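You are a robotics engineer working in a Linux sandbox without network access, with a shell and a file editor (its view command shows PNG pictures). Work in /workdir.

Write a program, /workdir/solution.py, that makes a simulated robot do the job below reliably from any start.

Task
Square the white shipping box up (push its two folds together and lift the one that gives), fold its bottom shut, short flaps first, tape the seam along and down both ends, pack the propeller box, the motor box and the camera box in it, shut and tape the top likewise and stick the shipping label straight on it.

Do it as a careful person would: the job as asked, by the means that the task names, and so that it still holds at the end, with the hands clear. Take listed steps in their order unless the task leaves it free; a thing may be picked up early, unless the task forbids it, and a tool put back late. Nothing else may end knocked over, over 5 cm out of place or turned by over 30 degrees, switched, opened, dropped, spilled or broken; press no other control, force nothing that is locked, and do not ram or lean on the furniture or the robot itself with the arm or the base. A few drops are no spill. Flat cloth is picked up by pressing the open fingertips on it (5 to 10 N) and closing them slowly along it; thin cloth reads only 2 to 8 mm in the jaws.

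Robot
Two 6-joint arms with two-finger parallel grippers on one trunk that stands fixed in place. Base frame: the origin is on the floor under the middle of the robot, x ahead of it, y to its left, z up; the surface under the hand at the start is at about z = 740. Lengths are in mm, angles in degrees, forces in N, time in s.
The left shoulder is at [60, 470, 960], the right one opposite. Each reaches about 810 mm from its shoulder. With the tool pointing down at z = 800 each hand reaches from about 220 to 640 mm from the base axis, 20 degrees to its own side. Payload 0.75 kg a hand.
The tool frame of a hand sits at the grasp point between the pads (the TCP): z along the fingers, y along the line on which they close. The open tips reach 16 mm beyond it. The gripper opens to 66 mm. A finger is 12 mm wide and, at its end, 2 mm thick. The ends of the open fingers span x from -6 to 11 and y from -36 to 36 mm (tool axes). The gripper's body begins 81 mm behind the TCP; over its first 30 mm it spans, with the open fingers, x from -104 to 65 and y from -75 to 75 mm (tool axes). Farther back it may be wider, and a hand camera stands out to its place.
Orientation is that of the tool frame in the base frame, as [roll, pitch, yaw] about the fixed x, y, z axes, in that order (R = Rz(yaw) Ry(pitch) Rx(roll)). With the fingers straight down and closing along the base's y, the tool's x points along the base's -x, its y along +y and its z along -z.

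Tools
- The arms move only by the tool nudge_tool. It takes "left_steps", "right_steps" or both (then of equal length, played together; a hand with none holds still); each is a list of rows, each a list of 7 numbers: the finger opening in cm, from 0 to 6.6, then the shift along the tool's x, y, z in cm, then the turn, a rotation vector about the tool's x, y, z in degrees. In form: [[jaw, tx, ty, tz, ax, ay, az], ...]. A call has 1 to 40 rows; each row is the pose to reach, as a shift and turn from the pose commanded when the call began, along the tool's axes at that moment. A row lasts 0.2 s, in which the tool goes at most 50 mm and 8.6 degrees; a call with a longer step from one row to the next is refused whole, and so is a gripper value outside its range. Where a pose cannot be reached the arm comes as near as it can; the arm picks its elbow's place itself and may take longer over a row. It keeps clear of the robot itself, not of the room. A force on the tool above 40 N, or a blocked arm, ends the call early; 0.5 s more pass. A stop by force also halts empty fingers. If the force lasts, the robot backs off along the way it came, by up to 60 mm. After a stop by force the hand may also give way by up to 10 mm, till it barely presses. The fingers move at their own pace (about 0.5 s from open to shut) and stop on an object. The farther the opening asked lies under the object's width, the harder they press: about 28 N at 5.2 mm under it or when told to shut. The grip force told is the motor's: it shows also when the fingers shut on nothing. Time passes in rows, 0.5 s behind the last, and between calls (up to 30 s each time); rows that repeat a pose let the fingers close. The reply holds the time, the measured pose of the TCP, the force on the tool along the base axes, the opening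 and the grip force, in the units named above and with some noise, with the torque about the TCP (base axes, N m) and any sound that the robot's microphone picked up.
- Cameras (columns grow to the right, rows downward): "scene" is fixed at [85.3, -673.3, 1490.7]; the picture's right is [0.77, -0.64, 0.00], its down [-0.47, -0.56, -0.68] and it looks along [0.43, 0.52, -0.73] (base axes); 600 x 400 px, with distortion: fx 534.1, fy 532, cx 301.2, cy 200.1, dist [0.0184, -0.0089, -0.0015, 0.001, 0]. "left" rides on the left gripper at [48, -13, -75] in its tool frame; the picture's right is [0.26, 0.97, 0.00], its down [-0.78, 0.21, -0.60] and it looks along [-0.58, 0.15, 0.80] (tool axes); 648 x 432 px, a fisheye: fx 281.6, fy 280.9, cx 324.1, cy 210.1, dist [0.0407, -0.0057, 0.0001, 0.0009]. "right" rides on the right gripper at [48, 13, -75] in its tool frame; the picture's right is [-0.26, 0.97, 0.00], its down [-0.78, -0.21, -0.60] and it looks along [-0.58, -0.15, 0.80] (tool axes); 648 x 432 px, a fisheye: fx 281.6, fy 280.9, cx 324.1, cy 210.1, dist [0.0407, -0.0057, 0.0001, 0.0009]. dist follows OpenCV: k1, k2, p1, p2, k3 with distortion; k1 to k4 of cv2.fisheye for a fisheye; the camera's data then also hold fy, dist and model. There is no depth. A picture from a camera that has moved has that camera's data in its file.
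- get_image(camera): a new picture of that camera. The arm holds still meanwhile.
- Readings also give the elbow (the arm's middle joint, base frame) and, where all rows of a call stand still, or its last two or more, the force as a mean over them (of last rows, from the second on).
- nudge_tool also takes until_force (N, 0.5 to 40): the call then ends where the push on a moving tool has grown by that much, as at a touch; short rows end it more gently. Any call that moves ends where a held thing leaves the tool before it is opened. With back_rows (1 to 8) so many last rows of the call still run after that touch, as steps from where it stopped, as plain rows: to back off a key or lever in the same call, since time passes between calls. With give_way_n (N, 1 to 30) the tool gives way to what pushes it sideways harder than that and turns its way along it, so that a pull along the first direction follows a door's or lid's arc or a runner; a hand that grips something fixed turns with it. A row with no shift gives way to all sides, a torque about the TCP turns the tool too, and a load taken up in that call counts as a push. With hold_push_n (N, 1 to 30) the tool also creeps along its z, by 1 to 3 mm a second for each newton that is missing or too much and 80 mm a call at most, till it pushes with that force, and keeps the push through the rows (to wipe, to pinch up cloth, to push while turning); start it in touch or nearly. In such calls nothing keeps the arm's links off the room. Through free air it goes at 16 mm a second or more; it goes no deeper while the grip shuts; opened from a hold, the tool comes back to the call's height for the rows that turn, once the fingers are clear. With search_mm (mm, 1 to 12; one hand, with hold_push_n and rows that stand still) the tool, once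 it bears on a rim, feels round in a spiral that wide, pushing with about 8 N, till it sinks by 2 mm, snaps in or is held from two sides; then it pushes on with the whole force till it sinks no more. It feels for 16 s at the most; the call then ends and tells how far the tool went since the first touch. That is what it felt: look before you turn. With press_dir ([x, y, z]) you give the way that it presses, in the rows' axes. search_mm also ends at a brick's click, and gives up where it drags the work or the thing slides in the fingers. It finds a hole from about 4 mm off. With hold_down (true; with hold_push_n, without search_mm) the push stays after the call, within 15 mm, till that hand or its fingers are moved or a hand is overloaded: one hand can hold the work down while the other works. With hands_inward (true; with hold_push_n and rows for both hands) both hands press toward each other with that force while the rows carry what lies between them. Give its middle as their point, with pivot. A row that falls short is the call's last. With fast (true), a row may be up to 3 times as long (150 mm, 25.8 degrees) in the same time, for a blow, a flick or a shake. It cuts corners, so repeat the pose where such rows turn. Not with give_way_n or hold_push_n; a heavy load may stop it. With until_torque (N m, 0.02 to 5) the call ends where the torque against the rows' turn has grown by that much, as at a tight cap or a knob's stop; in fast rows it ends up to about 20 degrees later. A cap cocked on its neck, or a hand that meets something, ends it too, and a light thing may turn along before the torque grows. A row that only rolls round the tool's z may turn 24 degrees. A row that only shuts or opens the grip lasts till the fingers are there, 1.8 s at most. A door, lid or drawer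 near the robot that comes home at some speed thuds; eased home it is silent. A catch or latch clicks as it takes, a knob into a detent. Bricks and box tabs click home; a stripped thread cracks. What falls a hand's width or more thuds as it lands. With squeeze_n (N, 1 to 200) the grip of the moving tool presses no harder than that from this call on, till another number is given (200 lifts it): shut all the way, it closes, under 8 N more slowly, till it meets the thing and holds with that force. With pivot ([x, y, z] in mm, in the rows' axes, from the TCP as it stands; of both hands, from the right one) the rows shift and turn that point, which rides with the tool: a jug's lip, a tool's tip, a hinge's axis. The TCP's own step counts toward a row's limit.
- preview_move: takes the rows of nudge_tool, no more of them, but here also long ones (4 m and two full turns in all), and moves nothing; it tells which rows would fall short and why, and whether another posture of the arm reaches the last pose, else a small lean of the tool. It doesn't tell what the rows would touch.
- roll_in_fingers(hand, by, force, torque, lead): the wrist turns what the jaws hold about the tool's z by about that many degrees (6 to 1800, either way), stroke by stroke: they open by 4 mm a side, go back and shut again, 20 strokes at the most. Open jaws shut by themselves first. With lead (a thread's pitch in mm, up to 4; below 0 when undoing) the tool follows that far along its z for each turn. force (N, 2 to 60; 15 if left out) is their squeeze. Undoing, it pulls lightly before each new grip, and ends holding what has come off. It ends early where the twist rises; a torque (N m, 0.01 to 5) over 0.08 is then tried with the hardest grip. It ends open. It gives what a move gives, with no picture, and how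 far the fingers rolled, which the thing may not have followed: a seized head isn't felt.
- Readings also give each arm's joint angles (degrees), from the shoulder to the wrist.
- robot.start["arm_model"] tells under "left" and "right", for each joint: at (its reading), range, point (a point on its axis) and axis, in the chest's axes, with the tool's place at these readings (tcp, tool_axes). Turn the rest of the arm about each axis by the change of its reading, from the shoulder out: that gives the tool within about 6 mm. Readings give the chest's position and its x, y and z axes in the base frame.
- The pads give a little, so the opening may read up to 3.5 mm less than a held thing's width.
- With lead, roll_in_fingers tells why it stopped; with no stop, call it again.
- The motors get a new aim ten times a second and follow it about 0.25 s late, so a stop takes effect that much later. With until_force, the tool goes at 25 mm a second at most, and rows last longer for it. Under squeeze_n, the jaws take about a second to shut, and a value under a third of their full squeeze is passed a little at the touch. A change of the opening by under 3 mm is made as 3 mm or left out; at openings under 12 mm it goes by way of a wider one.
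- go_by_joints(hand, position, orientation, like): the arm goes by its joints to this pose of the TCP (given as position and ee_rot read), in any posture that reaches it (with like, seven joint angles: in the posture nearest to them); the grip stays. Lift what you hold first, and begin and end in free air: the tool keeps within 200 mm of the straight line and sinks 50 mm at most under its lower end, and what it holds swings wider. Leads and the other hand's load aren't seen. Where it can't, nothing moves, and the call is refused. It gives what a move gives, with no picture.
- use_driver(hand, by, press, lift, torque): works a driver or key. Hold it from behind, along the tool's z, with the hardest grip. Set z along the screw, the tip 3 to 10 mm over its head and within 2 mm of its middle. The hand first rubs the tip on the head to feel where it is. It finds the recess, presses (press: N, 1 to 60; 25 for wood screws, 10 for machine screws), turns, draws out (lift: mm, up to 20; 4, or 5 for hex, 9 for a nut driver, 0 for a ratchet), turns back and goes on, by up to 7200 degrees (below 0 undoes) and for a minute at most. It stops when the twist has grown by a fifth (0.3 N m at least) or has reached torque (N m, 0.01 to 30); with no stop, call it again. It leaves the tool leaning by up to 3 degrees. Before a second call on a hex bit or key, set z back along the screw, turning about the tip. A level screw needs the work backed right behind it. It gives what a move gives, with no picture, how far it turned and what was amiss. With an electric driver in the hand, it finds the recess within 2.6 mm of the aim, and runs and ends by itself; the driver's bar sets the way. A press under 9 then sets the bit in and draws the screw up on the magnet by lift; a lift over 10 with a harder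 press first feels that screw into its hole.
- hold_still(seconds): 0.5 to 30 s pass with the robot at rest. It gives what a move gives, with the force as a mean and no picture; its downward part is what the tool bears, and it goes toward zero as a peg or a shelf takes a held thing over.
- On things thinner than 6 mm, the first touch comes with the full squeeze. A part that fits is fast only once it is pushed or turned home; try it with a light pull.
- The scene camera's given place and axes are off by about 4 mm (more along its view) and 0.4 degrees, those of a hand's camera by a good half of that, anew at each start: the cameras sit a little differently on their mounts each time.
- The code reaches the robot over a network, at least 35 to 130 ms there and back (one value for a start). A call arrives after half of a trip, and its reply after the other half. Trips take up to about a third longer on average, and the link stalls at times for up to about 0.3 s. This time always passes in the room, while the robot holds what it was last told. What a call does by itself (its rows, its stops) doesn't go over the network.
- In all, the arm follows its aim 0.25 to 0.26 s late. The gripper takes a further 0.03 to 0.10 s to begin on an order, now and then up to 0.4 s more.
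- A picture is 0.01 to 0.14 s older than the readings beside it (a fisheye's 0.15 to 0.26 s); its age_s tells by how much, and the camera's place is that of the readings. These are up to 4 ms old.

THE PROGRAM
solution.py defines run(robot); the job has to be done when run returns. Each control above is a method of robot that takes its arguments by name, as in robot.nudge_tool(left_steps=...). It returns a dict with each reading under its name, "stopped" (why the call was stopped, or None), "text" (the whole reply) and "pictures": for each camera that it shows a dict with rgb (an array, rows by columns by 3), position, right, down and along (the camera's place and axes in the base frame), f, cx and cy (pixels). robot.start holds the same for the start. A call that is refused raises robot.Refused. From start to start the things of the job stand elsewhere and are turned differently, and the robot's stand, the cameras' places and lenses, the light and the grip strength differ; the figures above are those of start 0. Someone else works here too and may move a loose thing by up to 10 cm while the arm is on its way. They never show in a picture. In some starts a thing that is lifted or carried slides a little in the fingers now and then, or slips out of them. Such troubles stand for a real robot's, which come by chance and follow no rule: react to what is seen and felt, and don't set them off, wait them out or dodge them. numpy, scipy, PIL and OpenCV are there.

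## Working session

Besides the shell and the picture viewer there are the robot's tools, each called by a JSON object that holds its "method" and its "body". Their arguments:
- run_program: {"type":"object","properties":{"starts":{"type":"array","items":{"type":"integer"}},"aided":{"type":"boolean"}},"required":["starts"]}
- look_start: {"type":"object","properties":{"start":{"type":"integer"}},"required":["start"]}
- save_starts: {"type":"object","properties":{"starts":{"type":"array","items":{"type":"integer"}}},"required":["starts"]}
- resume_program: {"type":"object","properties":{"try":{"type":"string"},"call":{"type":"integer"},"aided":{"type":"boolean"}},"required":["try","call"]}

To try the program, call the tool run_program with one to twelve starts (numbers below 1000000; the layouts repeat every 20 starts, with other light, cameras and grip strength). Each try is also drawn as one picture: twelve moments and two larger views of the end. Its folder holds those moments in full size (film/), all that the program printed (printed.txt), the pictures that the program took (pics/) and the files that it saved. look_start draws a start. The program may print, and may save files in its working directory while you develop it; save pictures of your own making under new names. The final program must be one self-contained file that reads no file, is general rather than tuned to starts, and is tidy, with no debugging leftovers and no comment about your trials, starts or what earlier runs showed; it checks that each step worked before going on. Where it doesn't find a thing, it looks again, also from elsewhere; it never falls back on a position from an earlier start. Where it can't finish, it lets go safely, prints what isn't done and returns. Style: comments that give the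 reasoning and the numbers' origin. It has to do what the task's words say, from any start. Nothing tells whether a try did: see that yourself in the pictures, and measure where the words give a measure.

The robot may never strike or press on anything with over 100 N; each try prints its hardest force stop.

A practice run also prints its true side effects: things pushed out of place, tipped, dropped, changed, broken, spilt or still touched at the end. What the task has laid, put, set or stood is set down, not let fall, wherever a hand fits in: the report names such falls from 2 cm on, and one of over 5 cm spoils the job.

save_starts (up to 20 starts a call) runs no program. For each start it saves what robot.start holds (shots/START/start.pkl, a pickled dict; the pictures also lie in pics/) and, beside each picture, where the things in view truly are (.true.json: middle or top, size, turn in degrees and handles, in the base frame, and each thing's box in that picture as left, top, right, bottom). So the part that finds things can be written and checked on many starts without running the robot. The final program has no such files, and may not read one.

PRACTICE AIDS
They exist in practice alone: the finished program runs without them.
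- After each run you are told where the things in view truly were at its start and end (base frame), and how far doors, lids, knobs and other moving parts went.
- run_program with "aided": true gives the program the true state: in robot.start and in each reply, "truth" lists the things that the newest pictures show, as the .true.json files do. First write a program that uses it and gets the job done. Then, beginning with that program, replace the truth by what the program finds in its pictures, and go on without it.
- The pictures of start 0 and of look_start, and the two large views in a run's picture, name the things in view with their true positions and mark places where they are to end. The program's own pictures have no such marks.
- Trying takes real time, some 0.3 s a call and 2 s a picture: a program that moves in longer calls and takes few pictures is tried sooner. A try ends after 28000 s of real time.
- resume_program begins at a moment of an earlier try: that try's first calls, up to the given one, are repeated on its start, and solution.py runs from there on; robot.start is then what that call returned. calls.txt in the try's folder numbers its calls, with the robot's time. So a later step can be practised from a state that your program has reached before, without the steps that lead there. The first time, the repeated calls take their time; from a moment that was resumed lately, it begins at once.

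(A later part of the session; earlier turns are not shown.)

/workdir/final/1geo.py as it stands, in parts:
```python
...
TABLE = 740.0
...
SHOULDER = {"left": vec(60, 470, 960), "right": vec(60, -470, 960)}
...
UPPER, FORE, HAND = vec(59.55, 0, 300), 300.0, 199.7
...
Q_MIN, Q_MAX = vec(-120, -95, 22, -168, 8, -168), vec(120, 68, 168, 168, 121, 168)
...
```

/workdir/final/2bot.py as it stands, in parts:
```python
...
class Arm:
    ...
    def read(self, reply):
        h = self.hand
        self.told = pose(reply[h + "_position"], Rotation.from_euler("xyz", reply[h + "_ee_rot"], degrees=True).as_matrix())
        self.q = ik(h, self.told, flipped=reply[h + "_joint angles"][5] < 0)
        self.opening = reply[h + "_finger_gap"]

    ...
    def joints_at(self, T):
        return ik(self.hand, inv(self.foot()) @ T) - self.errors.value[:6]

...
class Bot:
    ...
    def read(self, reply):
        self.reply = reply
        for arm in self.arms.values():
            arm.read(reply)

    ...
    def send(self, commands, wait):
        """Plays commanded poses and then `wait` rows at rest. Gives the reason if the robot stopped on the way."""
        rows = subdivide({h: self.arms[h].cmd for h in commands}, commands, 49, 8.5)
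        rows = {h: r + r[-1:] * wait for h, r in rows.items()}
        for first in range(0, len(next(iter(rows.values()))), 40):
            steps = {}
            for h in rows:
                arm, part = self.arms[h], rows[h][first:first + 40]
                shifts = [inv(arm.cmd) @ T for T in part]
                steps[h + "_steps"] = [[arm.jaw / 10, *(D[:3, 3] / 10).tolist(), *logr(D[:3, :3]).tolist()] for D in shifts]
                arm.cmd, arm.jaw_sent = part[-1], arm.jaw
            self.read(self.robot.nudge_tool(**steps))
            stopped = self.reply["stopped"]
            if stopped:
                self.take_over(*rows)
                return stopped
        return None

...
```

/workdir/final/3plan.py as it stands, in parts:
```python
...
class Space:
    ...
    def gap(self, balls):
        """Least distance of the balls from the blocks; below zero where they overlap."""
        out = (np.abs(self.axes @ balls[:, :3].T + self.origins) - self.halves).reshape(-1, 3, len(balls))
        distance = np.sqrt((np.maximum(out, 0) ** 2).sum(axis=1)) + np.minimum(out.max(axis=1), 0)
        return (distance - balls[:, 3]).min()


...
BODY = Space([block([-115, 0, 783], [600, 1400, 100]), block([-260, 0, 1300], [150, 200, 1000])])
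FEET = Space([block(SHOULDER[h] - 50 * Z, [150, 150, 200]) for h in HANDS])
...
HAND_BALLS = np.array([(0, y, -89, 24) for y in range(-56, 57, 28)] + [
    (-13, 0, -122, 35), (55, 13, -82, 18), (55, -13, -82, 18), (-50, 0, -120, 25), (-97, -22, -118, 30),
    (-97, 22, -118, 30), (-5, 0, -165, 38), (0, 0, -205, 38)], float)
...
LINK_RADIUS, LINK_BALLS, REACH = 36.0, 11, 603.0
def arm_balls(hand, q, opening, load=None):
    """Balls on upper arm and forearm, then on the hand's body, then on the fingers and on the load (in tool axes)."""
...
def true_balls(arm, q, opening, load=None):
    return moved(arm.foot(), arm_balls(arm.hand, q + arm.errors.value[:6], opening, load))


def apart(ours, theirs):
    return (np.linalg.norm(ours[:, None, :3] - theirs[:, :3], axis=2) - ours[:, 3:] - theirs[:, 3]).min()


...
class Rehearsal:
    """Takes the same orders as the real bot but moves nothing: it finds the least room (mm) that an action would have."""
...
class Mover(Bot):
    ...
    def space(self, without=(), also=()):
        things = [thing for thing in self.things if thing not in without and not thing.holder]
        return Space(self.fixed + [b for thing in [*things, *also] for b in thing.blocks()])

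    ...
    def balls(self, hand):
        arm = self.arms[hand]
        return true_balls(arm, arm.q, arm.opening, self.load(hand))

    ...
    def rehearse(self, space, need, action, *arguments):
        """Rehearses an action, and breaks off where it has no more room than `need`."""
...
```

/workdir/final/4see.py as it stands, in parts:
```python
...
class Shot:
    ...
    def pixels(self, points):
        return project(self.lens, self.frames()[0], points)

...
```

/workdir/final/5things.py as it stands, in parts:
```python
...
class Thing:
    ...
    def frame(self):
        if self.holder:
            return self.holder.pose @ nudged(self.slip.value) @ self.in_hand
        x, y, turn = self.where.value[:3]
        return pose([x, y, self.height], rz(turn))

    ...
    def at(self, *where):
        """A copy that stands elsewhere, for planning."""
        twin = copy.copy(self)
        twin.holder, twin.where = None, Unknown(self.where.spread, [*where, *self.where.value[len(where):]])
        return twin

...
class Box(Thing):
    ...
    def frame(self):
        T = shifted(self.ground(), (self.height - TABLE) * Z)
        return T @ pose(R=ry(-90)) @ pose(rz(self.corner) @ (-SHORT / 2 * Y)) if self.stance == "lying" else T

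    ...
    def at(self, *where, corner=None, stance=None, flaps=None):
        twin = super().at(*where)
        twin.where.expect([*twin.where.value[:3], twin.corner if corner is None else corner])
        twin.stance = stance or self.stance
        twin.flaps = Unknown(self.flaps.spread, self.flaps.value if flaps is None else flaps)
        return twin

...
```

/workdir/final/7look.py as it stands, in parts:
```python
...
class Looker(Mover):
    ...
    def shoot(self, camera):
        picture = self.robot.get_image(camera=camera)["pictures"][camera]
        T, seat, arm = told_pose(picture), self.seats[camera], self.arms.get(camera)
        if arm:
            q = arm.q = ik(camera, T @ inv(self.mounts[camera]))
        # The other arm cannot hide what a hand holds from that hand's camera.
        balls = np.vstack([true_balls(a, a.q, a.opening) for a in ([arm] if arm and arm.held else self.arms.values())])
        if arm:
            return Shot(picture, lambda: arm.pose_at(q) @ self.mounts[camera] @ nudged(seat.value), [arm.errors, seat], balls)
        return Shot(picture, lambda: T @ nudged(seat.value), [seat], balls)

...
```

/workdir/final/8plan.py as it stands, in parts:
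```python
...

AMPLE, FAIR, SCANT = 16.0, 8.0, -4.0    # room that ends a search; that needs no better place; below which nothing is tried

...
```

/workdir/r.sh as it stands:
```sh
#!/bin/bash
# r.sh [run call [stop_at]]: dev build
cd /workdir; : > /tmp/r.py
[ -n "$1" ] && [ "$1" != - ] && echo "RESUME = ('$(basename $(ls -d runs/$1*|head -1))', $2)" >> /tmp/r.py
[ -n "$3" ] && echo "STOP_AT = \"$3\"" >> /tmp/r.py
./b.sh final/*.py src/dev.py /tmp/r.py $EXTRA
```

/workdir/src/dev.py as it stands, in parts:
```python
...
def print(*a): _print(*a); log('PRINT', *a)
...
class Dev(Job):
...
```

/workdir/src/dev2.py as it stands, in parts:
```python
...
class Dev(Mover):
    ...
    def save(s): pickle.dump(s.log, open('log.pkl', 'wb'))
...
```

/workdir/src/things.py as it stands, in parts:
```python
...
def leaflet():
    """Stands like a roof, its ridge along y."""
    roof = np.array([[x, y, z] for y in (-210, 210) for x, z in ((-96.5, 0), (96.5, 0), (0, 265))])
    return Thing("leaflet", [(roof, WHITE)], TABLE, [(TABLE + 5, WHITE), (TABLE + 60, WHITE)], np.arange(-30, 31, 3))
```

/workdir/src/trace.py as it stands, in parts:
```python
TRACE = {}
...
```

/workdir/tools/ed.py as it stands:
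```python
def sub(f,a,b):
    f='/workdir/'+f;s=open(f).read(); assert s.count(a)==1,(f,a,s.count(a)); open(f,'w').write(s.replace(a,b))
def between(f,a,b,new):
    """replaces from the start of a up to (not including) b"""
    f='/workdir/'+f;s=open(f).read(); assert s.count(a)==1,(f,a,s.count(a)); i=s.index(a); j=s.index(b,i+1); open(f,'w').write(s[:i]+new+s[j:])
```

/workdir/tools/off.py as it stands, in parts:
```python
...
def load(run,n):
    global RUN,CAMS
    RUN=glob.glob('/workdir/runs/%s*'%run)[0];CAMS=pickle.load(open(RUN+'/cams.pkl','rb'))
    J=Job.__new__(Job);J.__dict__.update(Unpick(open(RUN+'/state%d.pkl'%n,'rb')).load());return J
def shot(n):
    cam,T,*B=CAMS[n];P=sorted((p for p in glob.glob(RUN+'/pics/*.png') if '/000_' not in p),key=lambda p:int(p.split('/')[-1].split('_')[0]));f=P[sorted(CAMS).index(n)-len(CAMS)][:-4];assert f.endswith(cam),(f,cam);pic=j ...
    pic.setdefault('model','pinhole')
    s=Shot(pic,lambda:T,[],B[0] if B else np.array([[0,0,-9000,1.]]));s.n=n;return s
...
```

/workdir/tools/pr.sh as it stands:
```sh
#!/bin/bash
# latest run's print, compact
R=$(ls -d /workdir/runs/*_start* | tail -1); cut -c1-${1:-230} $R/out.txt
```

```bash
cd /workdir; tools/pr.sh 200
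```

```text
STEP 253 tape the bottom t=0 cpu=0
(-44, 4, 35, 1) rel [-43.3 -17.    4. ] off [2.5 2.5 0. ] gap 21.6 F 33.6 1/24 1/49 1/50
(-44, 1, 35, 1) rel [-43.9 -16.2   0.7] off [2.8 2.6 0. ] gap 21.6 F 33.3 2/25 2/49 2/48
(-44, 7, 35, 1) rel [-43.9 -16.1   7.1] off [2.4 2.4 0. ] gap 21.6 F 33.1 2/24 2/49 2/47
(-44, -2, 35, 1) rel [-43.7 -17.3  -2.1] off [2.6 2.3 0. ] gap 22.0 F 33.3 5/21 6/46 8/46
(-44, 10, 35, 1) rel [-43.6 -17.3  10.2] off [2.3 2.4 0. ] gap 21.6 F 33.2 1/23 1/49 1/49
(-44, 4, 35, 1) rel [-43.5 -17.3   3.9] off [2.1 2.3 0. ] gap 21.6 F 33.3 1/24 1/49 1/50
(-44, 13, 35, 1) rel [-43.5 -16.9  12.6] off [2.2 2.  0. ] gap 21.6 F 32.8 1/25 1/49 1/48
(-39, 1, 35, 1) rel [-39.6 -17.1   0.6] off [3.1 1.9 0. ] gap 21.6 F 32.9 0/25 0/50 0/51
(-39, 4, 35, 1) rel [-39.1 -15.9   4.1] off [2.4 2.7 0. ] gap 22.0 F 33.2 2/23 2/49 2/50
(-39, 7, 35, 1) rel [-38.9 -17.    7.3] off [2.6 2.1 0. ] gap 21.6 F 33.0 2/23 2/48 2/49
(-39, 10, 35, 1) rel [-38.6 -17.5  10.7] off [2.4 1.8 0. ] gap 21.6 F 33.3 1/25 2/48 2/49
(-40, 1, 0, -1) rel [-40.3 -17.1   0.4] off [7.6 0.5 0. ] gap 21.6 F 33.2 1/25 2/49 2/48
(-40, 4, 0, -1) rel [-40.4 -17.4   4.4] off [3.4 2.6 0. ] gap 21.6 F 32.7 3/23 3/48 3/47
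  call 528 STOP stopped in row 2 (right hand): the held thing left the tool; the commanded pose is now the measured  []
PRINT While trying to tape the bottom: the tape gun has left the fingers.
   537 look on flaps [349.5 -75.4  48.7  88.9] fl [86. 86. 49. 45.] met -1.00 | off [-1.3  2.  -0.5] yaw -42.0 tilt 90 BB=47 BW=91 FB=47 LB=88 LW=89 RB=88 RW=89
STEP 537 tape the bottom t=778 cpu=4
PRINT While trying to tape the bottom: the tape gun has been moved.
   551 look on flaps [349.6 -75.4  48.7  88.7] fl [86. 86. 49. 45.] met -1.00 | off [-1.4  2.1 -0.5] yaw -42.0 tilt 90 BB=47 BW=91 FB=47 LB=88 LW=89 RB=88 RW=89
STEP 551 tape the bottom t=808 cpu=4
PRINT While trying to tape the bottom: the tape gun has been moved.
   565 look on flaps [349.5 -75.5  48.7  88.9] fl [86. 86. 49. 45.] met -1.00 | off [-1.2  1.8 -0.5] yaw -42.0 tilt 90 BB=47 BW=91 FB=47 LB=88 LW=89 RB=88 RW=89
STEP 565 tape the bottom t=838 cpu=5
PRINT While trying to tape the bottom: the tape gun has been moved.
   579 look on flaps [349.7 -75.6  48.7  88.8] fl [86. 87. 49. 45.] met -1.00 | off [-1.1  1.8 -0.5] yaw -42.0 tilt 90 BB=47 BW=91 FB=47 LB=88 LW=89 RB=88 RW=89
STEP 579 tape the bottom t=868 cpu=5
(-44, 4, 35, 1) rel [-44.4 -17.9   4. ] off [2.7 2.6 0. ] gap 21.6 F 33.2 1/24 1/49 1/49
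(-44, 1, 35, 1) rel [-43.9 -16.8   0.4] off [1.6 5.1 0. ] gap 21.6 F 33.5 5/16 5/40 5/42
   626 look tape gun [ 425.1 -675.7  769. ] 3.6 met -1.00 | off [3.1 2.3 0. ] yaw 2.0 tilt 0
(-44, 7, 35, 1) rel [-44.  -17.3   7.5] off [2.4 2.9 0. ] gap 21.6 F 32.7 2/23 2/49 2/46
(-44, -2, 35, 1) rel [-43.6 -17.1  -1.9] off [3.1 2.3 0. ] gap 21.6 F 32.6 3/22 3/47 4/47
(-44, 10, 35, 1) rel [-43.8 -16.4  10.2] off [2.1 2.5 0. ] gap 21.6 F 33.4 2/24 2/48 2/49
(-44, 4, 35, 1) rel [-43.6 -17.6   3.9] off [2.7 2.1 0. ] gap 21.6 F 32.8 2/23 1/49 2/49
(-44, 13, 35, 1) rel [-43.4 -16.4  13. ] off [2.7 1.9 0. ] gap 21.6 F 33.0 2/23 2/48 2/49
(-39, 1, 35, 1) rel [-38.3 -16.5   0.9] off [1.9 3.5 0. ] gap 21.6 F 33.1 3/24 3/49 3/49
(-39, 4, 35, 1) rel [-39.7 -17.4   3.6] off [2.6 2.3 0. ] gap 21.6 F 33.2 1/24 1/48 1/48
   769 look tape gun [ 421.2 -674.8  769. ] 3.2 met -1.00 | off [3.2 2.2 0. ] yaw 2.0 tilt 0
(-39, 7, 35, 1) rel [-39.3 -17.2   6.8] off [1.9 2.4 0. ] gap 21.6 F 32.5 1/23 1/49 1/51
(-39, 10, 35, 1) rel [-38.6 -16.9  10.6] off [2.5 2.1 0. ] gap 21.6 F 33.3 2/22 2/47 2/48
(-40, 1, 0, -1) rel [-40.7 -17.3   1.1] off [3.8 1.8 0. ] gap 21.6 F 33.5 2/24 2/49 3/46
(-40, 4, 0, -1) rel [-40.1 -17.3   3.9] off [3.9 1.8 0. ] gap 21.6 F 32.8 2/26 2/49 2/48
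  call 858 STOP stopped in row 6 (right hand): the held thing left the tool; the commanded pose is now the measured  []
PRINT While trying to tape the bottom: the tape gun has left the fingers.
   867 look on flaps [349.7 -75.4  48.7  88.8] fl [86. 87. 49. 45.] met -1.00 | off [-1.2  2.  -0.5] yaw -42.0 tilt 90 BB=47 BW=91 FB=47 LB=88 LW=89 RB=88 RW=89
PRINT Giving up: could not tape the bottom. Not done: tape the bottom; turn the box over; bend the long top flaps out; pack the propeller box; pack the motor box; pack the camera box; fold the top's s
END 869 t=1208 cpu=9
```

```bash
cd /workdir; cat > /tmp/a.py <<'E'
exec(open('/workdir/tools/off.py').read())
J=load('076',559)
ims=[shot(n).rgb for n in (542,569,596,688)]
Image.fromarray(np.vstack([np.hstack(ims[:2]),np.hstack(ims[2:])])).save('/workdir/v/m.png')
for n in (542,569,596,688): print(n, CAMS[n][1][:3,3], CAMS[n][1][:3,2]*100)
E
python3 /tmp/a.py
```

```text
542 [ 377.9 -705.   860.2] [ -2.1  15.2 -98.8]
569 [ 384.9 -704.2  861.5] [ -2.6  14.8 -98.9]
596 [ 360.9 -730.7  861.1] [ -2.8  14.8 -98.9]
688 [ 361.2 -730.4  860.9] [ -3.2  14.4 -98.9]
```

View /workdir/v/m.png

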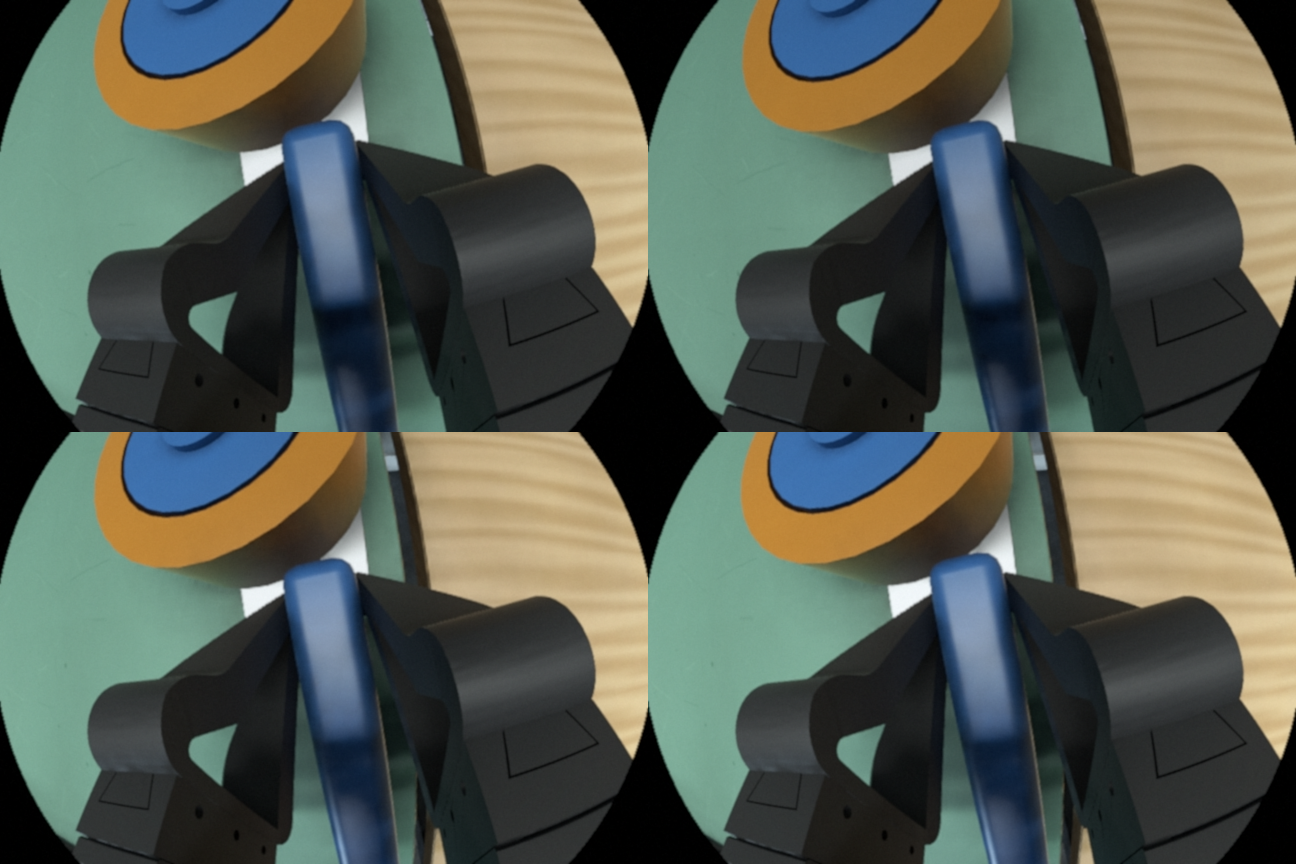

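```bash
cd /workdir; cat > /tmp/a.py <<'E'
exec(open('/workdir/tools/off.py').read())
J=load('076',657)
ns=[n for n in sorted(CAMS) if 650<n<=657 or 672<n<=678]; print([(n,CAMS[n][0],CAMS[n][1][:3,3]) for n in ns])
out=[]
for n in ns:
    s=shot(n); c=s.pixels(J.box.frame()[:3,3])[0].astype(int); im=np.pad(s.rgb,((200,200),(200,200),(0,0)))[c[1]+80:c[1]+320,c[0]+80:c[0]+320]; out.append(cv2.resize(im,None,fx=1.7,fy=1.7))
Image.fromarray(np.vstack([np.hstack(out[:3]),np.hstack(out[3:6])])).save('/workdir/v/m.png')
E
python3 /tmp/a.py
```

```text
[(655, 'scene', array([  85.8, -709.1, 1407.4])), (656, 'left', array([ 231.6,  152.2, 1109.8])), (657, 'right', array([ 447.7, -377. , 1114.1])), (676, 'scene', array([  85.8, -709.1, 1407.4])), (677, 'left', array([ 233.7,  143.4, 1110.2])), (678, 'right', array([ 451.4, -385.7, 1110.6]))]
```

View /workdir/v/m.png

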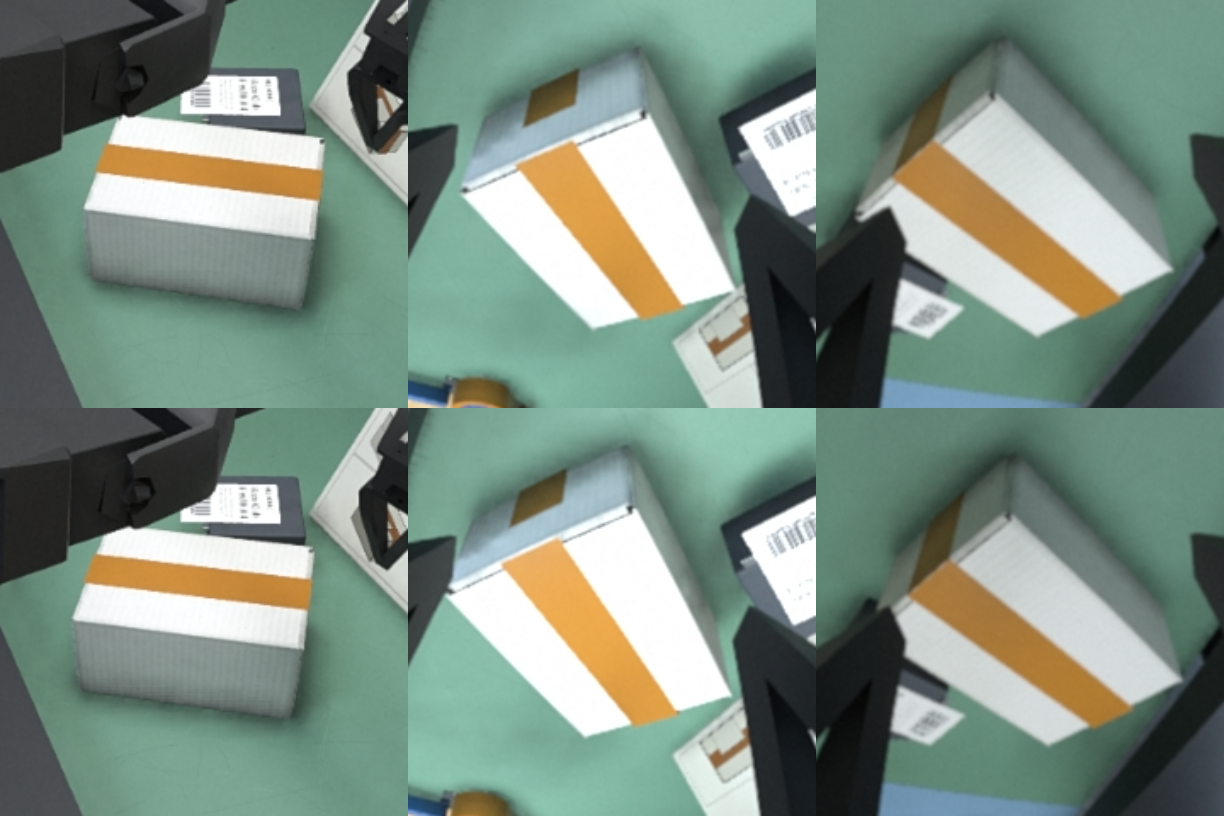

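```bash
cd /workdir; cat tools/feas.py; cat > tools/why.py <<'E'
"""why(J, space, action, *args): lists the tightest constraints of a rehearsal"""
def why(J, space, action, *args, top=4):
    rec=[]; orig=Rehearsal.travel
    def travel(self, **poses):
        for h,T in poses.items():
            arm=self.arms[h]; q=arm.joints_at(T); balls=true_balls(arm,q,self.jaw[h],self.load[h]); body=balls[:LINK_BALLS+len(HAND_BALLS)]
            def worst(sp,b):
                g=[sp.gap(x[None]) for x in b]; k=int(np.argmin(g)); return g[k],k,b[k,:3].round()
            stretch=REACH-np.linalg.norm(T[:3,3]-HAND*T[:3,2]-SHOULDER[h]); lim=np.minimum(Q_MAX-q,np.where(np.arange(6)==2,99,q-Q_MIN))
            p=T[:3,3].round()
            rec.append((stretch,h,'stretch',p)); rec.append((3*lim.min(),h,'q%d'%(lim.argmin()+1),p,q.round()))
            g,k,b=worst(self.space,balls); rec.append((g+5,h,'things',p,k,b))
            g,k,b=worst(BODY,balls); rec.append((g+5,h,'body',p,k,b))
            g,k,b=worst(BODY,arm_balls(h,q,self.jaw[h])); rec.append((g+5,h,'body read',p,k,b))
            rec.append((FEET.gap(balls[LINK_BALLS:])+5,h,'feet',p)); rec.append(((body[:,2]-body[:,3]).min()-TABLE+15,h,'table',p))
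        orig(self,**poses)
        if len(self.balls)==2: rec.append((10+apart(*self.balls.values()),'both','apart',*[T[:3,3].round() for T in self.at.values()]))
    Rehearsal.travel=travel
    try: r=J.rehearse(space,-999,action,*args)
    finally: Rehearsal.travel=orig
    print(action.__name__,'room %.0f'%r.room); seen=set()
    for x in sorted(rec,key=lambda x:x[0]):
        if x[1:3] not in seen and len(seen)<top: seen.add(x[1:3]); print('   %.0f'%x[0],*x[1:])
E
cat > /tmp/a.py <<'E'
exec(open('/workdir/tools/off.py').read()); exec(open('/workdir/tools/why.py').read())
J=load('076',530)
print(J.box.where.value, J.leaflet.where.value, J.feeder.where.value, J.mat[:,0].min(axis=0), J.mat[:,0].max(axis=0))
for st in (55,45): why(J,J.space([J.box]),tape,J.box,J.gun,st,0,top=6)
E
python3 /tmp/a.py; grep heard runs/072*/out.txt runs/069_start23/out.txt; sed -n '606,636p' runs/076_start23/calls.txt | tr '\n' ';' | sed 's/nudge_tool/N/g; s/get_image/I/g'
```

```text
import sys,pickle,time,glob,os
for f in sorted(glob.glob('/workdir/final/[1-9]*.py')): exec(compile(open(f).read(),f,'exec'))
np.set_printoptions(suppress=True,linewidth=200,precision=0)
L=pickle.load(open('/workdir/v/layouts.pkl','rb'))
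class R0: start=pickle.load(open('/workdir/shots/10/start.pkl','rb'))
exec(open('/workdir/tools/why.py').read())
VERB=os.environ.get('V')
share=lambda shots,points,colour,outward=None: 0 if outward is None else 1
class Sim(Job):
    """ideal robot, no vision"""
    def __init__(p,k):
        super().__init__(R0);p.k=k;l=L[k];p.log=[]
        p.things=p.wares+[p.box,p.gun,p.label,p.feeder,p.leaflet]
        for t in p.things: t.where.expect(l['label' if t is p.feeder else t.name])
        for h in HANDS: p.arms[h].errors.expect(l['err'][h]);p.arms[h].goal=p.arms[h].pose
        p.mat=l['mat'];p.fixed=[block([500, y, TABLE], [1000, 1000, 80]) for y in (p.mat[:, 0, 1].min() - 570, p.mat[:, 0, 1].max() + 570)]
    def take_over(p,*h): pass
    def survey(p): p.travel(**REST)
    def follow(p,rows,push=None,wait=1):
        for h,R in rows.items(): a=p.arms[h];a.q=R[-1];a.goal=a.pose;a.opening=max(a.jaw,a.held.width if a.held else 0)
    def settle(p,*a,**k): pass
    def grip(p,**o):
        p.jaws(**o)
        for h in o: p.arms[h].opening=o[h]
    def shoot(p,c): pass
    def look(p,thing,*g):
        if g: thing.become(g[0])
        p.views(thing)
    def arrive(p,thing,**poses): p.travel(**poses)
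    def hold(p,hand,thing,grasp):
        if not thing.holder: thing.taken_by(p.arms[hand],inv(grasp));p.arms[hand].opening=thing.width
        return inv(thing.in_hand)
    def park(p,ware,swept,box):
        a=ware.where.value.copy();t=time.time();r=super().park(ware,swept,box)
        if r or time.time()-t>0.3:
            p.log.append(('park:' if r else 'NOPARK:')+ware.name[0])
            if VERB: print('   park',ware.name,r,a,ware.where.value,'%.0fs'%(time.time()-t))
        return r
    def do(p,action,thing,*args,touching=()):
        b=p.best(-200,p.space([thing,*touching]),action,thing,*args)
        p.log.append('%s:%.0f'%(action.__name__[:5],min(b.room,99)) if b.room<FAIR or action in (slide,shove,carry) else '.')
        if VERB and (b.room<AMPLE or VERB=='2'): print('  ',why(p,[thing,*touching],action,thing,*args,*b.way),b.way,thing.where.value,*[a.where.value for a in args if isinstance(a,Box)])
        super().do(action,thing,*args,touching=touching)
    def note_if_packed(p,ware,shots): ware.packed=True;p.things.remove(ware);return True
    def recover(p): raise GiveUp('hindered')
if __name__=='__main__':
    for k in [int(a) for a in sys.argv[1:]] or L:
        p=Sim(k);t=time.time()
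        try: p.survey();p.gun_home=p.gun.at();p.work()
        except GiveUp: pass
        print(k,'%.0fs'%(time.time()-t),' '.join(p.log),flush=True)
[ 373.9 -100.1   54.6   89.9] [ 725.1 -138.8    2.8] [483.   38.4 -24.2] [ 180. -730.] [880. 370.]
tape room -2
   -2 left stretch [426. -45. 912.]
   1 left q2 [426. -45. 855.] [-42.  68.  28. -46.  79.  93.]
   12 right q5 [ 420. -138. 1038.] [ 44.  -1. 114. -11.  12. -16.]
   24 left q5 [328. -44. 886.] [-65.  29.  93.  11.  16. -11.]
   31 both apart [328. -44. 886.] [ 398. -122. 1037.]
   33 right body [161.  46. 930.] 36 [225.   5. 878.]
tape room -2
   -2 left stretch [426. -45. 912.]
   1 left q2 [426. -45. 855.] [-42.  68.  28. -46.  79.  93.]
   12 right q5 [ 420. -138. 1038.] [ 44.  -1. 114. -11.  12. -16.]
   24 left q5 [328. -44. 886.] [-65.  29.  93.  11.  16. -11.]
   31 both apart [328. -44. 886.] [ 398. -122. 1037.]
   39 left things [426. -45. 855.] 17 [493.  28. 869.]
runs/072_start30/out.txt:    heard 339:snap
runs/069_start23/out.txt:    heard 283:rip, rip 285:rip 287:rip 291:rip, rip, rip, rip, rip 293:rip 299:rip 300:rip 301:rip 305:snap
606 1120.0 s N;607 1128.6 s N;608 1130.8 s N;609 1131.0 s I;610 1132.0 s N;611 1132.9 s N;612 1134.3 s N;613 1135.7 s N;614 1139.4 s N;615 1142.4 s N;616 1144.8 s N;617 1146.3 s N;618 1149.1 s N;619 1150.7 s N;620 1154.8 s N;621 1156.7 s N;622 1162.9 s N;623 1167.5 s N;624 1168.5 s N;625 1169.5 s N;626 1170.5 s N;627 1171.6 s N;628 1172.6 s N;629 1173.7 s N;630 1174.9 s N;631 1179.2 s N;632 1180.8 s N;633 1183.2 s N;634 1186.9 s N;635 1190.7 s N;636 1192.5 s N;
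```

```bash
cd /workdir; cat > /tmp/e.py <<'E'
exec(open('/workdir/tools/ed.py').read())
sub('tools/feas.py',"print('  ',why(p,[thing,*touching],action,thing,*args,*b.way),b.way,thing.where.value,*[a.where.value for a in args if isinstance(a,Box)])","print('  ',b.way,thing.where.value,*[a.where.value for a in args if isinstance(a,Box)],end=' ');why(p,p.space([thing,*touching]),action,thing,*args,*b.way,top=2)")
sub('tools/feas.py',"        for h in o: p.arms[h].opening=o[h]","        for h in o: p.arms[h].opening=p.arms[h].jaw_sent=o[h]")
sub('final/8plan.py',"SCANT = 16.0, 8.0, -4.0","SCANT = 16.0, 8.0, -8.0")
E
python3 /tmp/e.py; cat > /tmp/y.py <<'E'
_tape_seam = Dev.tape_seam
def _ts(s): _tape_seam(s); raise SystemExit
Dev.tape_seam = _ts
TRACE['once'] = False
E
EXTRA="src/trace.py /tmp/y.py" ./r.sh 069_start23 507
```

```text
built 2308
```

{"method": "resume_program", "body": {"try": "069_start23", "call": 507, "aided": true}}

```text
start 23: the program ran to its end; ended at 1138 s after 112 calls; force stops 1, the hardest at 40 N; side effects: none; picture: runs/078_start23/film.png
truly, at the start (base frame, mm): white shipping box middle [305.0, -140.0, 742.0], turned -87.0 degrees; propeller box middle [365.0, 80.0, 755.0], turned -74.0 degrees; white shipping box inside top [261.0, -143.0, 818.0], turned -87.0 degrees; motor box middle [236.0, 113.0, 760.0], turned 98.0 degrees; camera box middle [264.0, 274.0, 757.0], turned 118.0 degrees; shipping label middle [487.0, 36.0, 815.0], turned -115.0 degrees; white shipping box front top flap middle [394.0, -135.0, 742.0], turned to 0.0 degrees (shut 90.0, open 0.0); white shipping box left top flap middle [388.0, -100.0, 748.0], turned to 0.0 degrees (shut 90.0, open 0.0); white shipping box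 back top flap middle [403.0, -285.0, 751.0], turned to 0.0 degrees (shut 90.0, open 0.0); white shipping box left wall middle [303.0, -105.0, 748.0], turned to 2.0 degrees (shut 90.0, open 0.0); white shipping box back wall middle [314.0, -290.0, 751.0], turned to 178.0 degrees (shut 90.0, open 0.0); white shipping box right top flap middle [401.0, -320.0, 744.0], turned to -0.0 degrees (shut 90.0, open 0.0); white shipping box right wall middle [316.0, -325.0, 744.0], turned to 2.0 degrees (shut 90.0, open 0.0); white shipping box front bottom flap middle [216.0, -146.0, 742.0], turned to 0.0 degrees (shut 90.0, open 0.0); white shipping box left bottom flap middle [218.0, -111.0, 748.0], turned to 0.0 degrees (shut 90.0, open 0.0); white shipping box back bottom flap middle [225.0, -295.0, 751.0], turned to 0.0 degrees (shut 90.0, open 0.0)
truly, at the end (base frame, mm): white shipping box middle [347.0, -180.0, 792.0], turned 150.0 degrees; shipping label middle [487.0, 36.0, 815.0], turned -115.0 degrees; white shipping box left top flap middle [449.0, -150.0, 839.0], turned to 90.0 degrees (shut 90.0, open 0.0); white shipping box right top flap middle [322.0, -77.0, 839.0], turned to 90.0 degrees (shut 90.0, open 0.0); white shipping box front top flap middle [366.0, -147.0, 843.0], turned to 90.3 degrees (shut 90.0, open 0.0); white shipping box right wall middle [289.0, -57.0, 792.0], turned to 89.9 degrees (shut 90.0, open 0.0); white shipping box back top flap middle [405.0, -80.0, 843.0], turned to 90.2 degrees (shut 90.0, open 0.0); white shipping box left wall middle [482.0, -169.0, 792.0], turned to 89.9 degrees (shut 90.0, open 0.0); white shipping box back wall middle [424.0, -47.0, 792.0], turned to 90.1 degrees (shut 90.0, open 0.0); label feeder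 middle [511.0, 25.0, 777.0], turned -115.0 degrees; leaflet middle [723.0, -142.0, 873.0], turned -87.0 degrees
truly, parts that move: white shipping box front top flap turns from 90 (shut) to 0 (open) degrees: 0 at the start, -32.6 to 90.3 on the way, 90.3 at the end; white shipping box left top flap turns from 90 (shut) to 0 (open) degrees: 0 at the start, 0 to 90.1 on the way, 90 at the end; white shipping box back top flap turns from 90 (shut) to 0 (open) degrees: 0 at the start, -30.4 to 90.3 on the way, 90.2 at the end; white shipping box left wall turns from 90 (shut) to 0 (open) degrees: 2 at the start, 2 to 89.9 on the way, 89.9 at the end; white shipping box back wall turns from 90 (shut) to 0 (open) degrees: 178 at the start, 90.1 to 178 on the way, 90.1 at the end; white shipping box right top flap turns from 90 (shut) to 0 (open) degrees: -0 at the start, -0 to 90.1 on the way, 90 at the end; white shipping box right wall turns from 90 (shut) to 0 (open) degrees: 2 at the start, 2 to 89.9 on the way, 89.9 at the end; white shipping box front bottom flap turns from 90 (shut) to 0 (open) degrees: 0 at the start, 0 to 90 on the way, 90 at the end
```

```bash
cd /workdir; tools/pr.sh 220
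```

```text
STEP 507 fold the top's long flaps t=0 cpu=0
  507 fold shippi room 38 ((35, 35),)
  call 519 STOP stopped in row 8 (right hand): the force on the tool passed its limit at 40 N (the readings are from []
   530 look on bottom [ 369.2 -102.3   58.2   89.6] fl [86. 86. 49. 46.] met 0.75 | off [-1.7  1.7  0.2] yaw 148.0 tilt 90 BB=90 BT=47 BW=90 FB=90 FT=47 LT=87 LW=90 RT=87 RW=90
STEP 530 tape the top t=992 cpu=2
  530 pick tape g room 21 ()
  541 tape shippi room -7 (55, 0)
     555 goal [  -0. -150.  -55.] read [  -1.7 -148.1  -57.3] true [   1.6 -144.   -56.4] twist [ 0.8 -1.2  0. ] F [-9.  8. -4.] box [0. 0.] gap 21.6
     558 goal [   0. -133.  -58.] read [   0.9 -134.4  -57.2] true [   4.4 -130.1  -56. ] twist [ 0.8 -1.4  0. ] F [  9. -11.  -7.] box [0. 0.] gap 21.6
     560 goal [   0. -121.  -58.] read [   1.8 -122.8  -57.1] true [   4.6 -122.2  -57.9] twist [-0.7 -1.   0. ] F [  9. -14.  -8.] box [0. 0.] gap 21.6 559:rip
     562 goal [   0. -120.   -0.] read [   2.8 -121.1    4.5] true [   6.5 -124.2    3.5] twist [-1.5 -1.3  0.1] F [ -0.  -5. -10.] box [0. 0.] gap 21.6 561:rip, snap, rip, rip
     564 goal [  -0. -120.   16.] read [   3.4 -109.1   17.5] true [   7.  -109.4   16.6] twist [-0.6 -1.1  0.3] F [11. -8. -2.] box [0. 0.] gap 21.6
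     566 goal [   0. -110.   16.] read [   1.3 -108.    17. ] true [   6.1 -109.4   17.1] twist [-1.  -1.3  0.6] F [10. -7. -3.] box [0. 0.] gap 21.6
     568 goal [  -0. -105.   12.] read [   2.4 -107.3   17.1] true [   5.2 -106.9   16.7] twist [-0.4 -0.8  0.4] F [10. -7.  4.] box [0. 0.] gap 21.6 567:rip
     570 goal [ -0. -62.  12.] read [  5.  -59.2  17.5] true [  8.8 -59.3  17.6] twist [-0.8 -0.8  0.5] F [10. -2.  2.] box [-1. -1.] gap 21.6 569:rip
     575 goal [ 0. 85. 11.] read [ 4.  87.1 17.3] true [ 8.7 86.4 17.2] twist [-0.8 -0.9  0.6] F [-7. -5.  3.] box [0. 0.] gap 21.6 574:rip, rip, rip, rip
     577 goal [  0. 104.   8.] read [  0.9 105.6  10.2] true [  7.  102.4  13.6] twist [-2.  -0.5  1.1] F [-7. -8.  3.] box [0. 0.] gap 22.0 576:rip
     579 goal [  0. 108.   8.] read [  0.1 107.3  10.4] true [  5.1 103.6  14.4] twist [-2.4 -0.4  0.8] F [-8. -7.  3.] box [0. 0.] gap 22.0
     581 goal [  0. 112.   8.] read [ -0.  109.4  10.4] true [  6.4 106.   14.7] twist [-2.5 -0.5  1.2] F [-7. -8.  2.] box [0. 0.] gap 22.0
     583 goal [ -0. 116.   8.] read [ -0.8 114.4  10.3] true [  5.7 110.4  14.7] twist [-2.4 -0.5  1.2] F [-8. -9.  3.] box [0. 0.] gap 22.0
     585 goal [  0. 120.   8.] read [  0.1 125.3   6.2] true [  5.2 123.8   8.4] twist [-1.4 -0.4  0.7] F [-7. -7.  1.] box [0. 0.] gap 22.0
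     587 goal [ -0. 124.   8.] read [ -3.7 129.2  -2.5] true [  0.  130.8  -3.5] twist [ 0.  -0.2  0.5] F [-6. -6. -2.] box [0. 0.] gap 21.6
     589 goal [ -0. 126.   8.] read [ -0.2 128.7   6. ] true [  5.3 129.2   6.7] twist [-0.2 -0.4  0.9] F [  0.  -1. -11.] box [0. 0.] gap 21.6
     591 goal [ -0. 120.   6.] read [  3.1 118.7  11.7] true [  7.6 120.8   9.7] twist [ 0.4 -0.3  0.7] F [ 8. 14. -4.] box [0. 0.] gap 21.6
     593 goal [  0. 108. -46.] read [ 19.  118.9 -11. ] true [  8.7 106.6   8.2] twist [-8.2  1.1 -4.8] F [ 2. 19. 18.] box [ -0. -19.] gap 23.6
     595 goal [ -0. 130. -46.] read [ -0.7 132.3 -48.3] true [ -9.9 140.7 -51.7] twist [ 2.   1.8 -3.8] F [-7. -7. -1.] box [ -0. -19.] gap 21.6
     597 goal [ -0. 130. -20.] read [  0.3 133.5 -21.6] true [ -7.9 143.  -25.8] twist [ 2.5  1.8 -3.7] F [ -1.  -1. -10.] box [ -0. -19.] gap 21.6
     599 goal [ -0. 134.  30.] read [  0.6 137.   29.1] true [ -8.3 146.2  26.8] twist [ 2.1  2.4 -3.4] F [ -0.   0. -10.] box [ -0. -19.] gap 21.6
    heard 600:snap
  601 put tape g room 24 ()
   602 hold tape gun [ 242.6  -25.9 1099.9] -48.9 met 0.62 | off [-2.4 -0.9 -0.1] yaw -41.0 tilt 87 moved [ 1.9 -0.5 -1.5] [ 0.4 -7.2 -1.2]
   619 look on bottom [ 383.3 -111.1   60.4   89.9] fl [90. 90. 91. 90.] met 0.75 | off [-1.7  2.3  0.2] yaw 150.0 tilt 90 BT=90 BW=90 FB=90 FT=90 LB=90 LT=90 LW=90 RT=90 RW=90
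    tape ............... ..........##### #####################################
    share (5, 2, 8) 14 0.00
    share (5, 2, 8) 14 0.00
END 619 t=1138 cpu=4
```

```bash
cd /workdir; for r in 070 071 072; do echo == $r; grep -E "goal|tape [.#+]" runs/${r}*/out.txt | sed -E 's/ +/ /g; s/\[ /[/g; s/ \]/]/g' | cut -c1-190 | awk '{print}' | tail -19; done
```

```text
== 070
 304 goal [-0. 96. 13.7] read [-3. 101.2 10.] true [0.4 94.6 14.6] twist [-3.4 0.2 -0.5] F [-14. -16. -4.] box [0. 0. 0.] 90 fresh 294:rip, rip 298:rip, rip 302:rip, rip, rip, rip, rip
 306 goal [-0. 100. 13.7] read [-2.7 104.7 9.8] true [0.2 97.4 14.6] twist [-3.4 0.2 -0.4] F [-12. -17. -4.] box [0. 0. 0.] 90 fresh
 308 goal [-0. 104. 13.7] read [-3.6 108.4 9.9] true [-1.5 102.7 14.4] twist [-3.3 0.4 -0.8] F [-13. -18. -4.] box [0. 0. 0.] 90 fresh
 310 goal [-0. 108. 13.7] read [-3.1 113.5 9.8] true [-1.1 108.1 13.5] twist [-2.9 0.4 -0.9] F [-13. -17. -4.] box [0. 0. 0.] 90 fresh
 312 goal [0. 112. 13.7] read [-3.3 117.5 10.] true [-0.3 112.7 13.3] twist [-2.8 0.2 -0.4] F [-13. -19. -4.] box [0. 0. 0.] 90 fresh
 314 goal [-0. 116. 13.7] read [-2.9 120.5 10.] true [-1. 114. 14.4] twist [-3.2 0.4 -0.8] F [-13. -17. -4.] box [0. 0. 0.] 90 fresh
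 316 goal [-0. 120. 13.7] read [-2.6 127.3 9.5] true [-3.8 130.7 2.2] twist [0.7 0.8 -1.6] F [-14. -17. -6.] box [0. 0. 0.] 90 fresh
 318 goal [-0. 124. 13.7] read [-2.8 132.6 2.8] true [-3.3 132.4 0.5] twist [-0.3 0.7 -1.5] F [-14. -20. -8.] box [0. 0. 0.] 90 fresh
 320 goal [0. 122. 4.] read [1.4 121.7 -1.1] true [2. 129.3 -11.6] twist [3.6 0.6 -1.3] F [10. 19. -5.] box [0. 0. 0.] 90 fresh
 322 goal [-0. 122. -15.] read [2.8 120.6 -17.9] true [2.8 130.9 -31.1] twist [4.6 0.6 -1.4] F [3. 7. 1.] box [0. 0. 0.] 90 fresh 321:snap, rip
 324 goal [-0. 122. -50.] read [1.1 121. -53.2] true [1.1 129.8 -64.8] twist [4.3 0.7 -1.6] F [2. 6. 1.] box [0. 0. 0.] 90 fresh
 326 goal [-0. 134. -50.] read [-1.2 135.8 -51.1] true [0.2 146.5 -64.1] twist [4.9 0.5 -1.] F [-13. -19. -5.] box [0. 0. 0.] 90 fresh
 328 goal [0. 134. -20.] read [-0.1 135.7 -22.] true [1. 144.8 -34.6] twist [4.5 0.5 -1.] F [-0. -1. -11.] box [0. 0. 0.] 90 fresh
 330 goal [-0. 134. 30.] read [1. 139.3 28.5] true [1.5 151.4 18.] twist [4.3 0.8 -1.1] F [0. 1. -11.] box [0. 0. 0.] 90 fresh
== 071
 301 goal [0. -118. 12.5] read [-0.3 -114. 8.3] true [8.5 -120.9 6.9] twist [-3.1 -0.9 0.4] F [10. -4. -3.] box [0. 0. 0.] 90 fresh
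 303 goal [-0. -112. 13.] read [-1.2 -111.2 8.5] true [6.9 -120.1 8.5] twist [-3.4 -0.8 0.5] F [0. -4. 1.] box [0. 0. 0.] 90 fresh
 305 goal [-0. -65. 12.] read [1. -59.7 14.] true [7.9 -78.5 16.9] twist [-6.7 -0.3 0.1] F [-9. -5. -2.] box [0. 0. 0.] 90 fresh 304:rip, rip
 311 goal [-0. 96. 8.] read [-3.1 100.4 2.5] true [-1.1 84.8 15.4] twist [-7.2 0.4 -1.] F [-12. -15. -3.] box [2. -1. 0.] 90 fresh 309:rip, rip, rip, rip, rip
 313 goal [-0. 100. 8.] read [-3. 101.9 2.6] true [0.4 86.1 15.4] twist [-7. 0.3 -0.5] F [-13. -17. -4.] box [2. -1. 0.] 90 fresh
 315 goal [-0. 104. 8.] read [-2.6 105.4 2.6] true [0.2 89.6 13.8] twist [-6.7 0.2 -0.5] F [-13. -16. -4.] box [2. -1. 0.] 90 fresh
 317 goal [0. 108. 8.] read [-2.3 109.4 2.8] true [2.1 93.6 15.6] twist [-7.1 0.1 -0.] F [-12. -17. -4.] box [2. -1. 0.] 90 fresh
 319 goal [0. 112. 8.] read [-2.4 113.9 3.3] true [2.2 99. 14.6] twist [-6.5 0.1 -0.] F [-13. -18. -4.] box [2. -1. 0.] 90 fresh
 321 goal [-0. 116. 8.] read [-2.4 118.3 3.6] true [-1.1 103.3 14.6] twist [-6.7 0.4 -0.8] F [-12. -18. -5.] box [2. -1. 0.] 90 fresh
 323 goal [0. 120. 8.] read [-1.8 121.6 3.6] true [1.3 107.7 14.4] twist [-6.3 0.2 -0.5] F [-13. -18. -4.] box [2. -1. 0.] 90 fresh
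 325 goal [0. 124. 8.] read [-2.1 126.1 3.4] true [0.7 111.3 14.4] twist [-6.4 0.3 -0.6] F [-14. -19. -5.] box [2. -1. 0.] 90 fresh
 327 goal [-0. 128. 8.] read [-2. 129.9 3.5] true [1.8 115.2 14.6] twist [-6.4 0.1 -0.1] F [-15. -19. -4.] box [2. -1. 0.] 90 fresh
 329 goal [-0. 132. 8.] read [-3.3 137.4 -3.6] true [-2.2 135.6 -8.3] twist [0.3 0.5 -0.9] F [-15. -19. -8.] box [2. -1. 0.] 90 fresh 328:rip
 331 goal [0. 124. 8.] read [-0. 129.6 6.4] true [1.3 129.2 1.7] twist [0.4 0.4 -0.9] F [16. 23. -1.] box [2. -1. 0.] 90 fresh
 333 goal [-0. 110. 8.] read [1.9 113.3 5.8] true [0.7 129.4 -13.7] twist [7.7 0.8 -1.7] F [16. 26. -2.] box [2. -1. 0.] 90 fresh 332:rip
 335 goal [0. 110. -46.] read [0.5 111.9 -51.2] true [-3. 130.4 -71.7] twist [8.5 1.1 -2.6] F [2. 8. 0.] box [2. -1. 0.] 90 fresh 334:rip
 337 goal [-0. 130. -46.] read [-0.3 132.3 -47.6] true [-3.8 148.9 -68.1] twist [8.2 1.1 -2.4] F [-14. -18. -6.] box [2. -1. 0.] 90 fresh
 339 goal [0. 130. -20.] read [0.2 132.1 -22.5] true [-3.8 148.8 -43.1] twist [8.3 1.2 -2.6] F [-0. -1. -12.] box [2. -1. 0.] 90 fresh
 341 goal [-0. 134. 30.] read [2.2 139.3 28.7] true [-3.9 160.9 10.5] twist [8.6 2. -2.8] F [-1. -0. -10.] box [2. -1. 0.] 90 fresh
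== 072
 301 goal [-0. -120. 16.] read [0. -110.6 16.1] true [6.8 -114.2 14.4] twist [-2.4 -0.9 0.3] F [2. -3. -10.] box [0. 0.] gap 22.1
 303 goal [-0. -110. 16.] read [-0.9 -110.1 16.9] true [4.1 -111.5 15.9] twist [-1.4 -0.7 0.3] F [-1. -3. -0.] box [0. 0.] gap 21.8
 305 goal [0. -105. 12.] read [0.3 -109.7 16.6] true [6.5 -111. 15.6] twist [-1.3 -1. 0.5] F [1. -5. 5.] box [0. 0.] gap 21.8 304:rip
 307 goal [0. -62. 12.] read [2.6 -59.8 17.9] true [8.8 -64.5 17.6] twist [-2.4 -1. 0.6] F [-7. -4. 1.] box [0. 0.] gap 21.8 306:rip
 312 goal [-0. 85. 11.] read [1.1 84.8 18.4] true [5.6 81.5 16.5] twist [-2. -0.7 0.4] F [-9. -9. -0.] box [0. 0.] gap 21.8 311:rip, rip, rip, rip
 314 goal [0. 104. 8.] read [-0.8 105.3 9.1] true [3.9 98.7 14.3] twist [-3.3 -0.4 0.8] F [-13. -17. -2.] box [0. 0.] gap 22.1
 316 goal [0. 108. 8.] read [-0.9 106.1 9.3] true [3. 98.6 15.4] twist [-3.8 -0.2 0.6] F [-12. -17. -2.] box [0. 0.] gap 22.1
 318 goal [-0. 112. 8.] read [-0.9 109.7 9.3] true [2.5 102.2 15.4] twist [-3.9 -0.3 0.6] F [-12. -17. -2.] box [0. 0.] gap 22.4 317:rip
 320 goal [0. 116. 8.] read [-1.2 114. 9.1] true [2.5 106.4 15.4] twist [-3.9 -0.3 0.6] F [-13. -18. -2.] box [0. 0.] gap 22.4
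 322 goal [-0. 120. 8.] read [-1. 118.1 9.] true [2.6 110.7 15.4] twist [-3.9 -0.2 0.6] F [-13. -19. -3.] box [0. 0.] gap 22.4
 324 goal [-0. 124. 8.] read [-1. 121.8 8.9] true [1.9 115.4 13.5] twist [-3.2 -0.2 0.5] F [-12. -18. -1.] box [0. 0.] gap 22.4
 326 goal [-0. 128. 8.] read [-4.9 133.7 -3.4] true [-2.5 135.3 -8.5] twist [0.6 -0.1 0.2] F [-13. -18. -8.] box [0. 0.] gap 21.8
 328 goal [-0. 126. 8.] read [-0.6 128.4 7.5] true [1.9 128. 5.5] twist [0.2 -0.1 0.1] F [16. 22. -2.] box [0. 0.] gap 21.8
 330 goal [0. 120. 6.] read [3. 121.1 14.] true [4.5 126.7 6.8] twist [2.2 0.1 -0.1] F [14. 25. 0.] box [0. 0.] gap 21.8
 332 goal [0. 108. -46.] read [0.6 107.6 -50.4] true [-4. 123.1 -66.3] twist [6.6 1. -2.3] F [0. 7. 1.] box [-1. -9.] gap 23.1 331:rip
 334 goal [-0. 130. -46.] read [-1.1 130. -45.8] true [-7.6 146.8 -62.7] twist [7.1 1.3 -2.8] F [-13. -19. -6.] box [-1. -9.] gap 23.4
 336 goal [-0. 130. -20.] read [-1.6 131.3 -20.4] true [-7.8 145.8 -36.2] twist [6.4 1.2 -2.7] F [-1. -3. -11.] box [-1. -9.] gap 23.4
 338 goal [-0. 134. 30.] read [0.3 136.5 29.8] true [-5.5 155.6 16.1] twist [6.7 1.6 -2.3] F [3. 4. -9.] box [-1. -9.] gap 23.4
 tape +.+++++++##.... ###########.... ####################################+
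```

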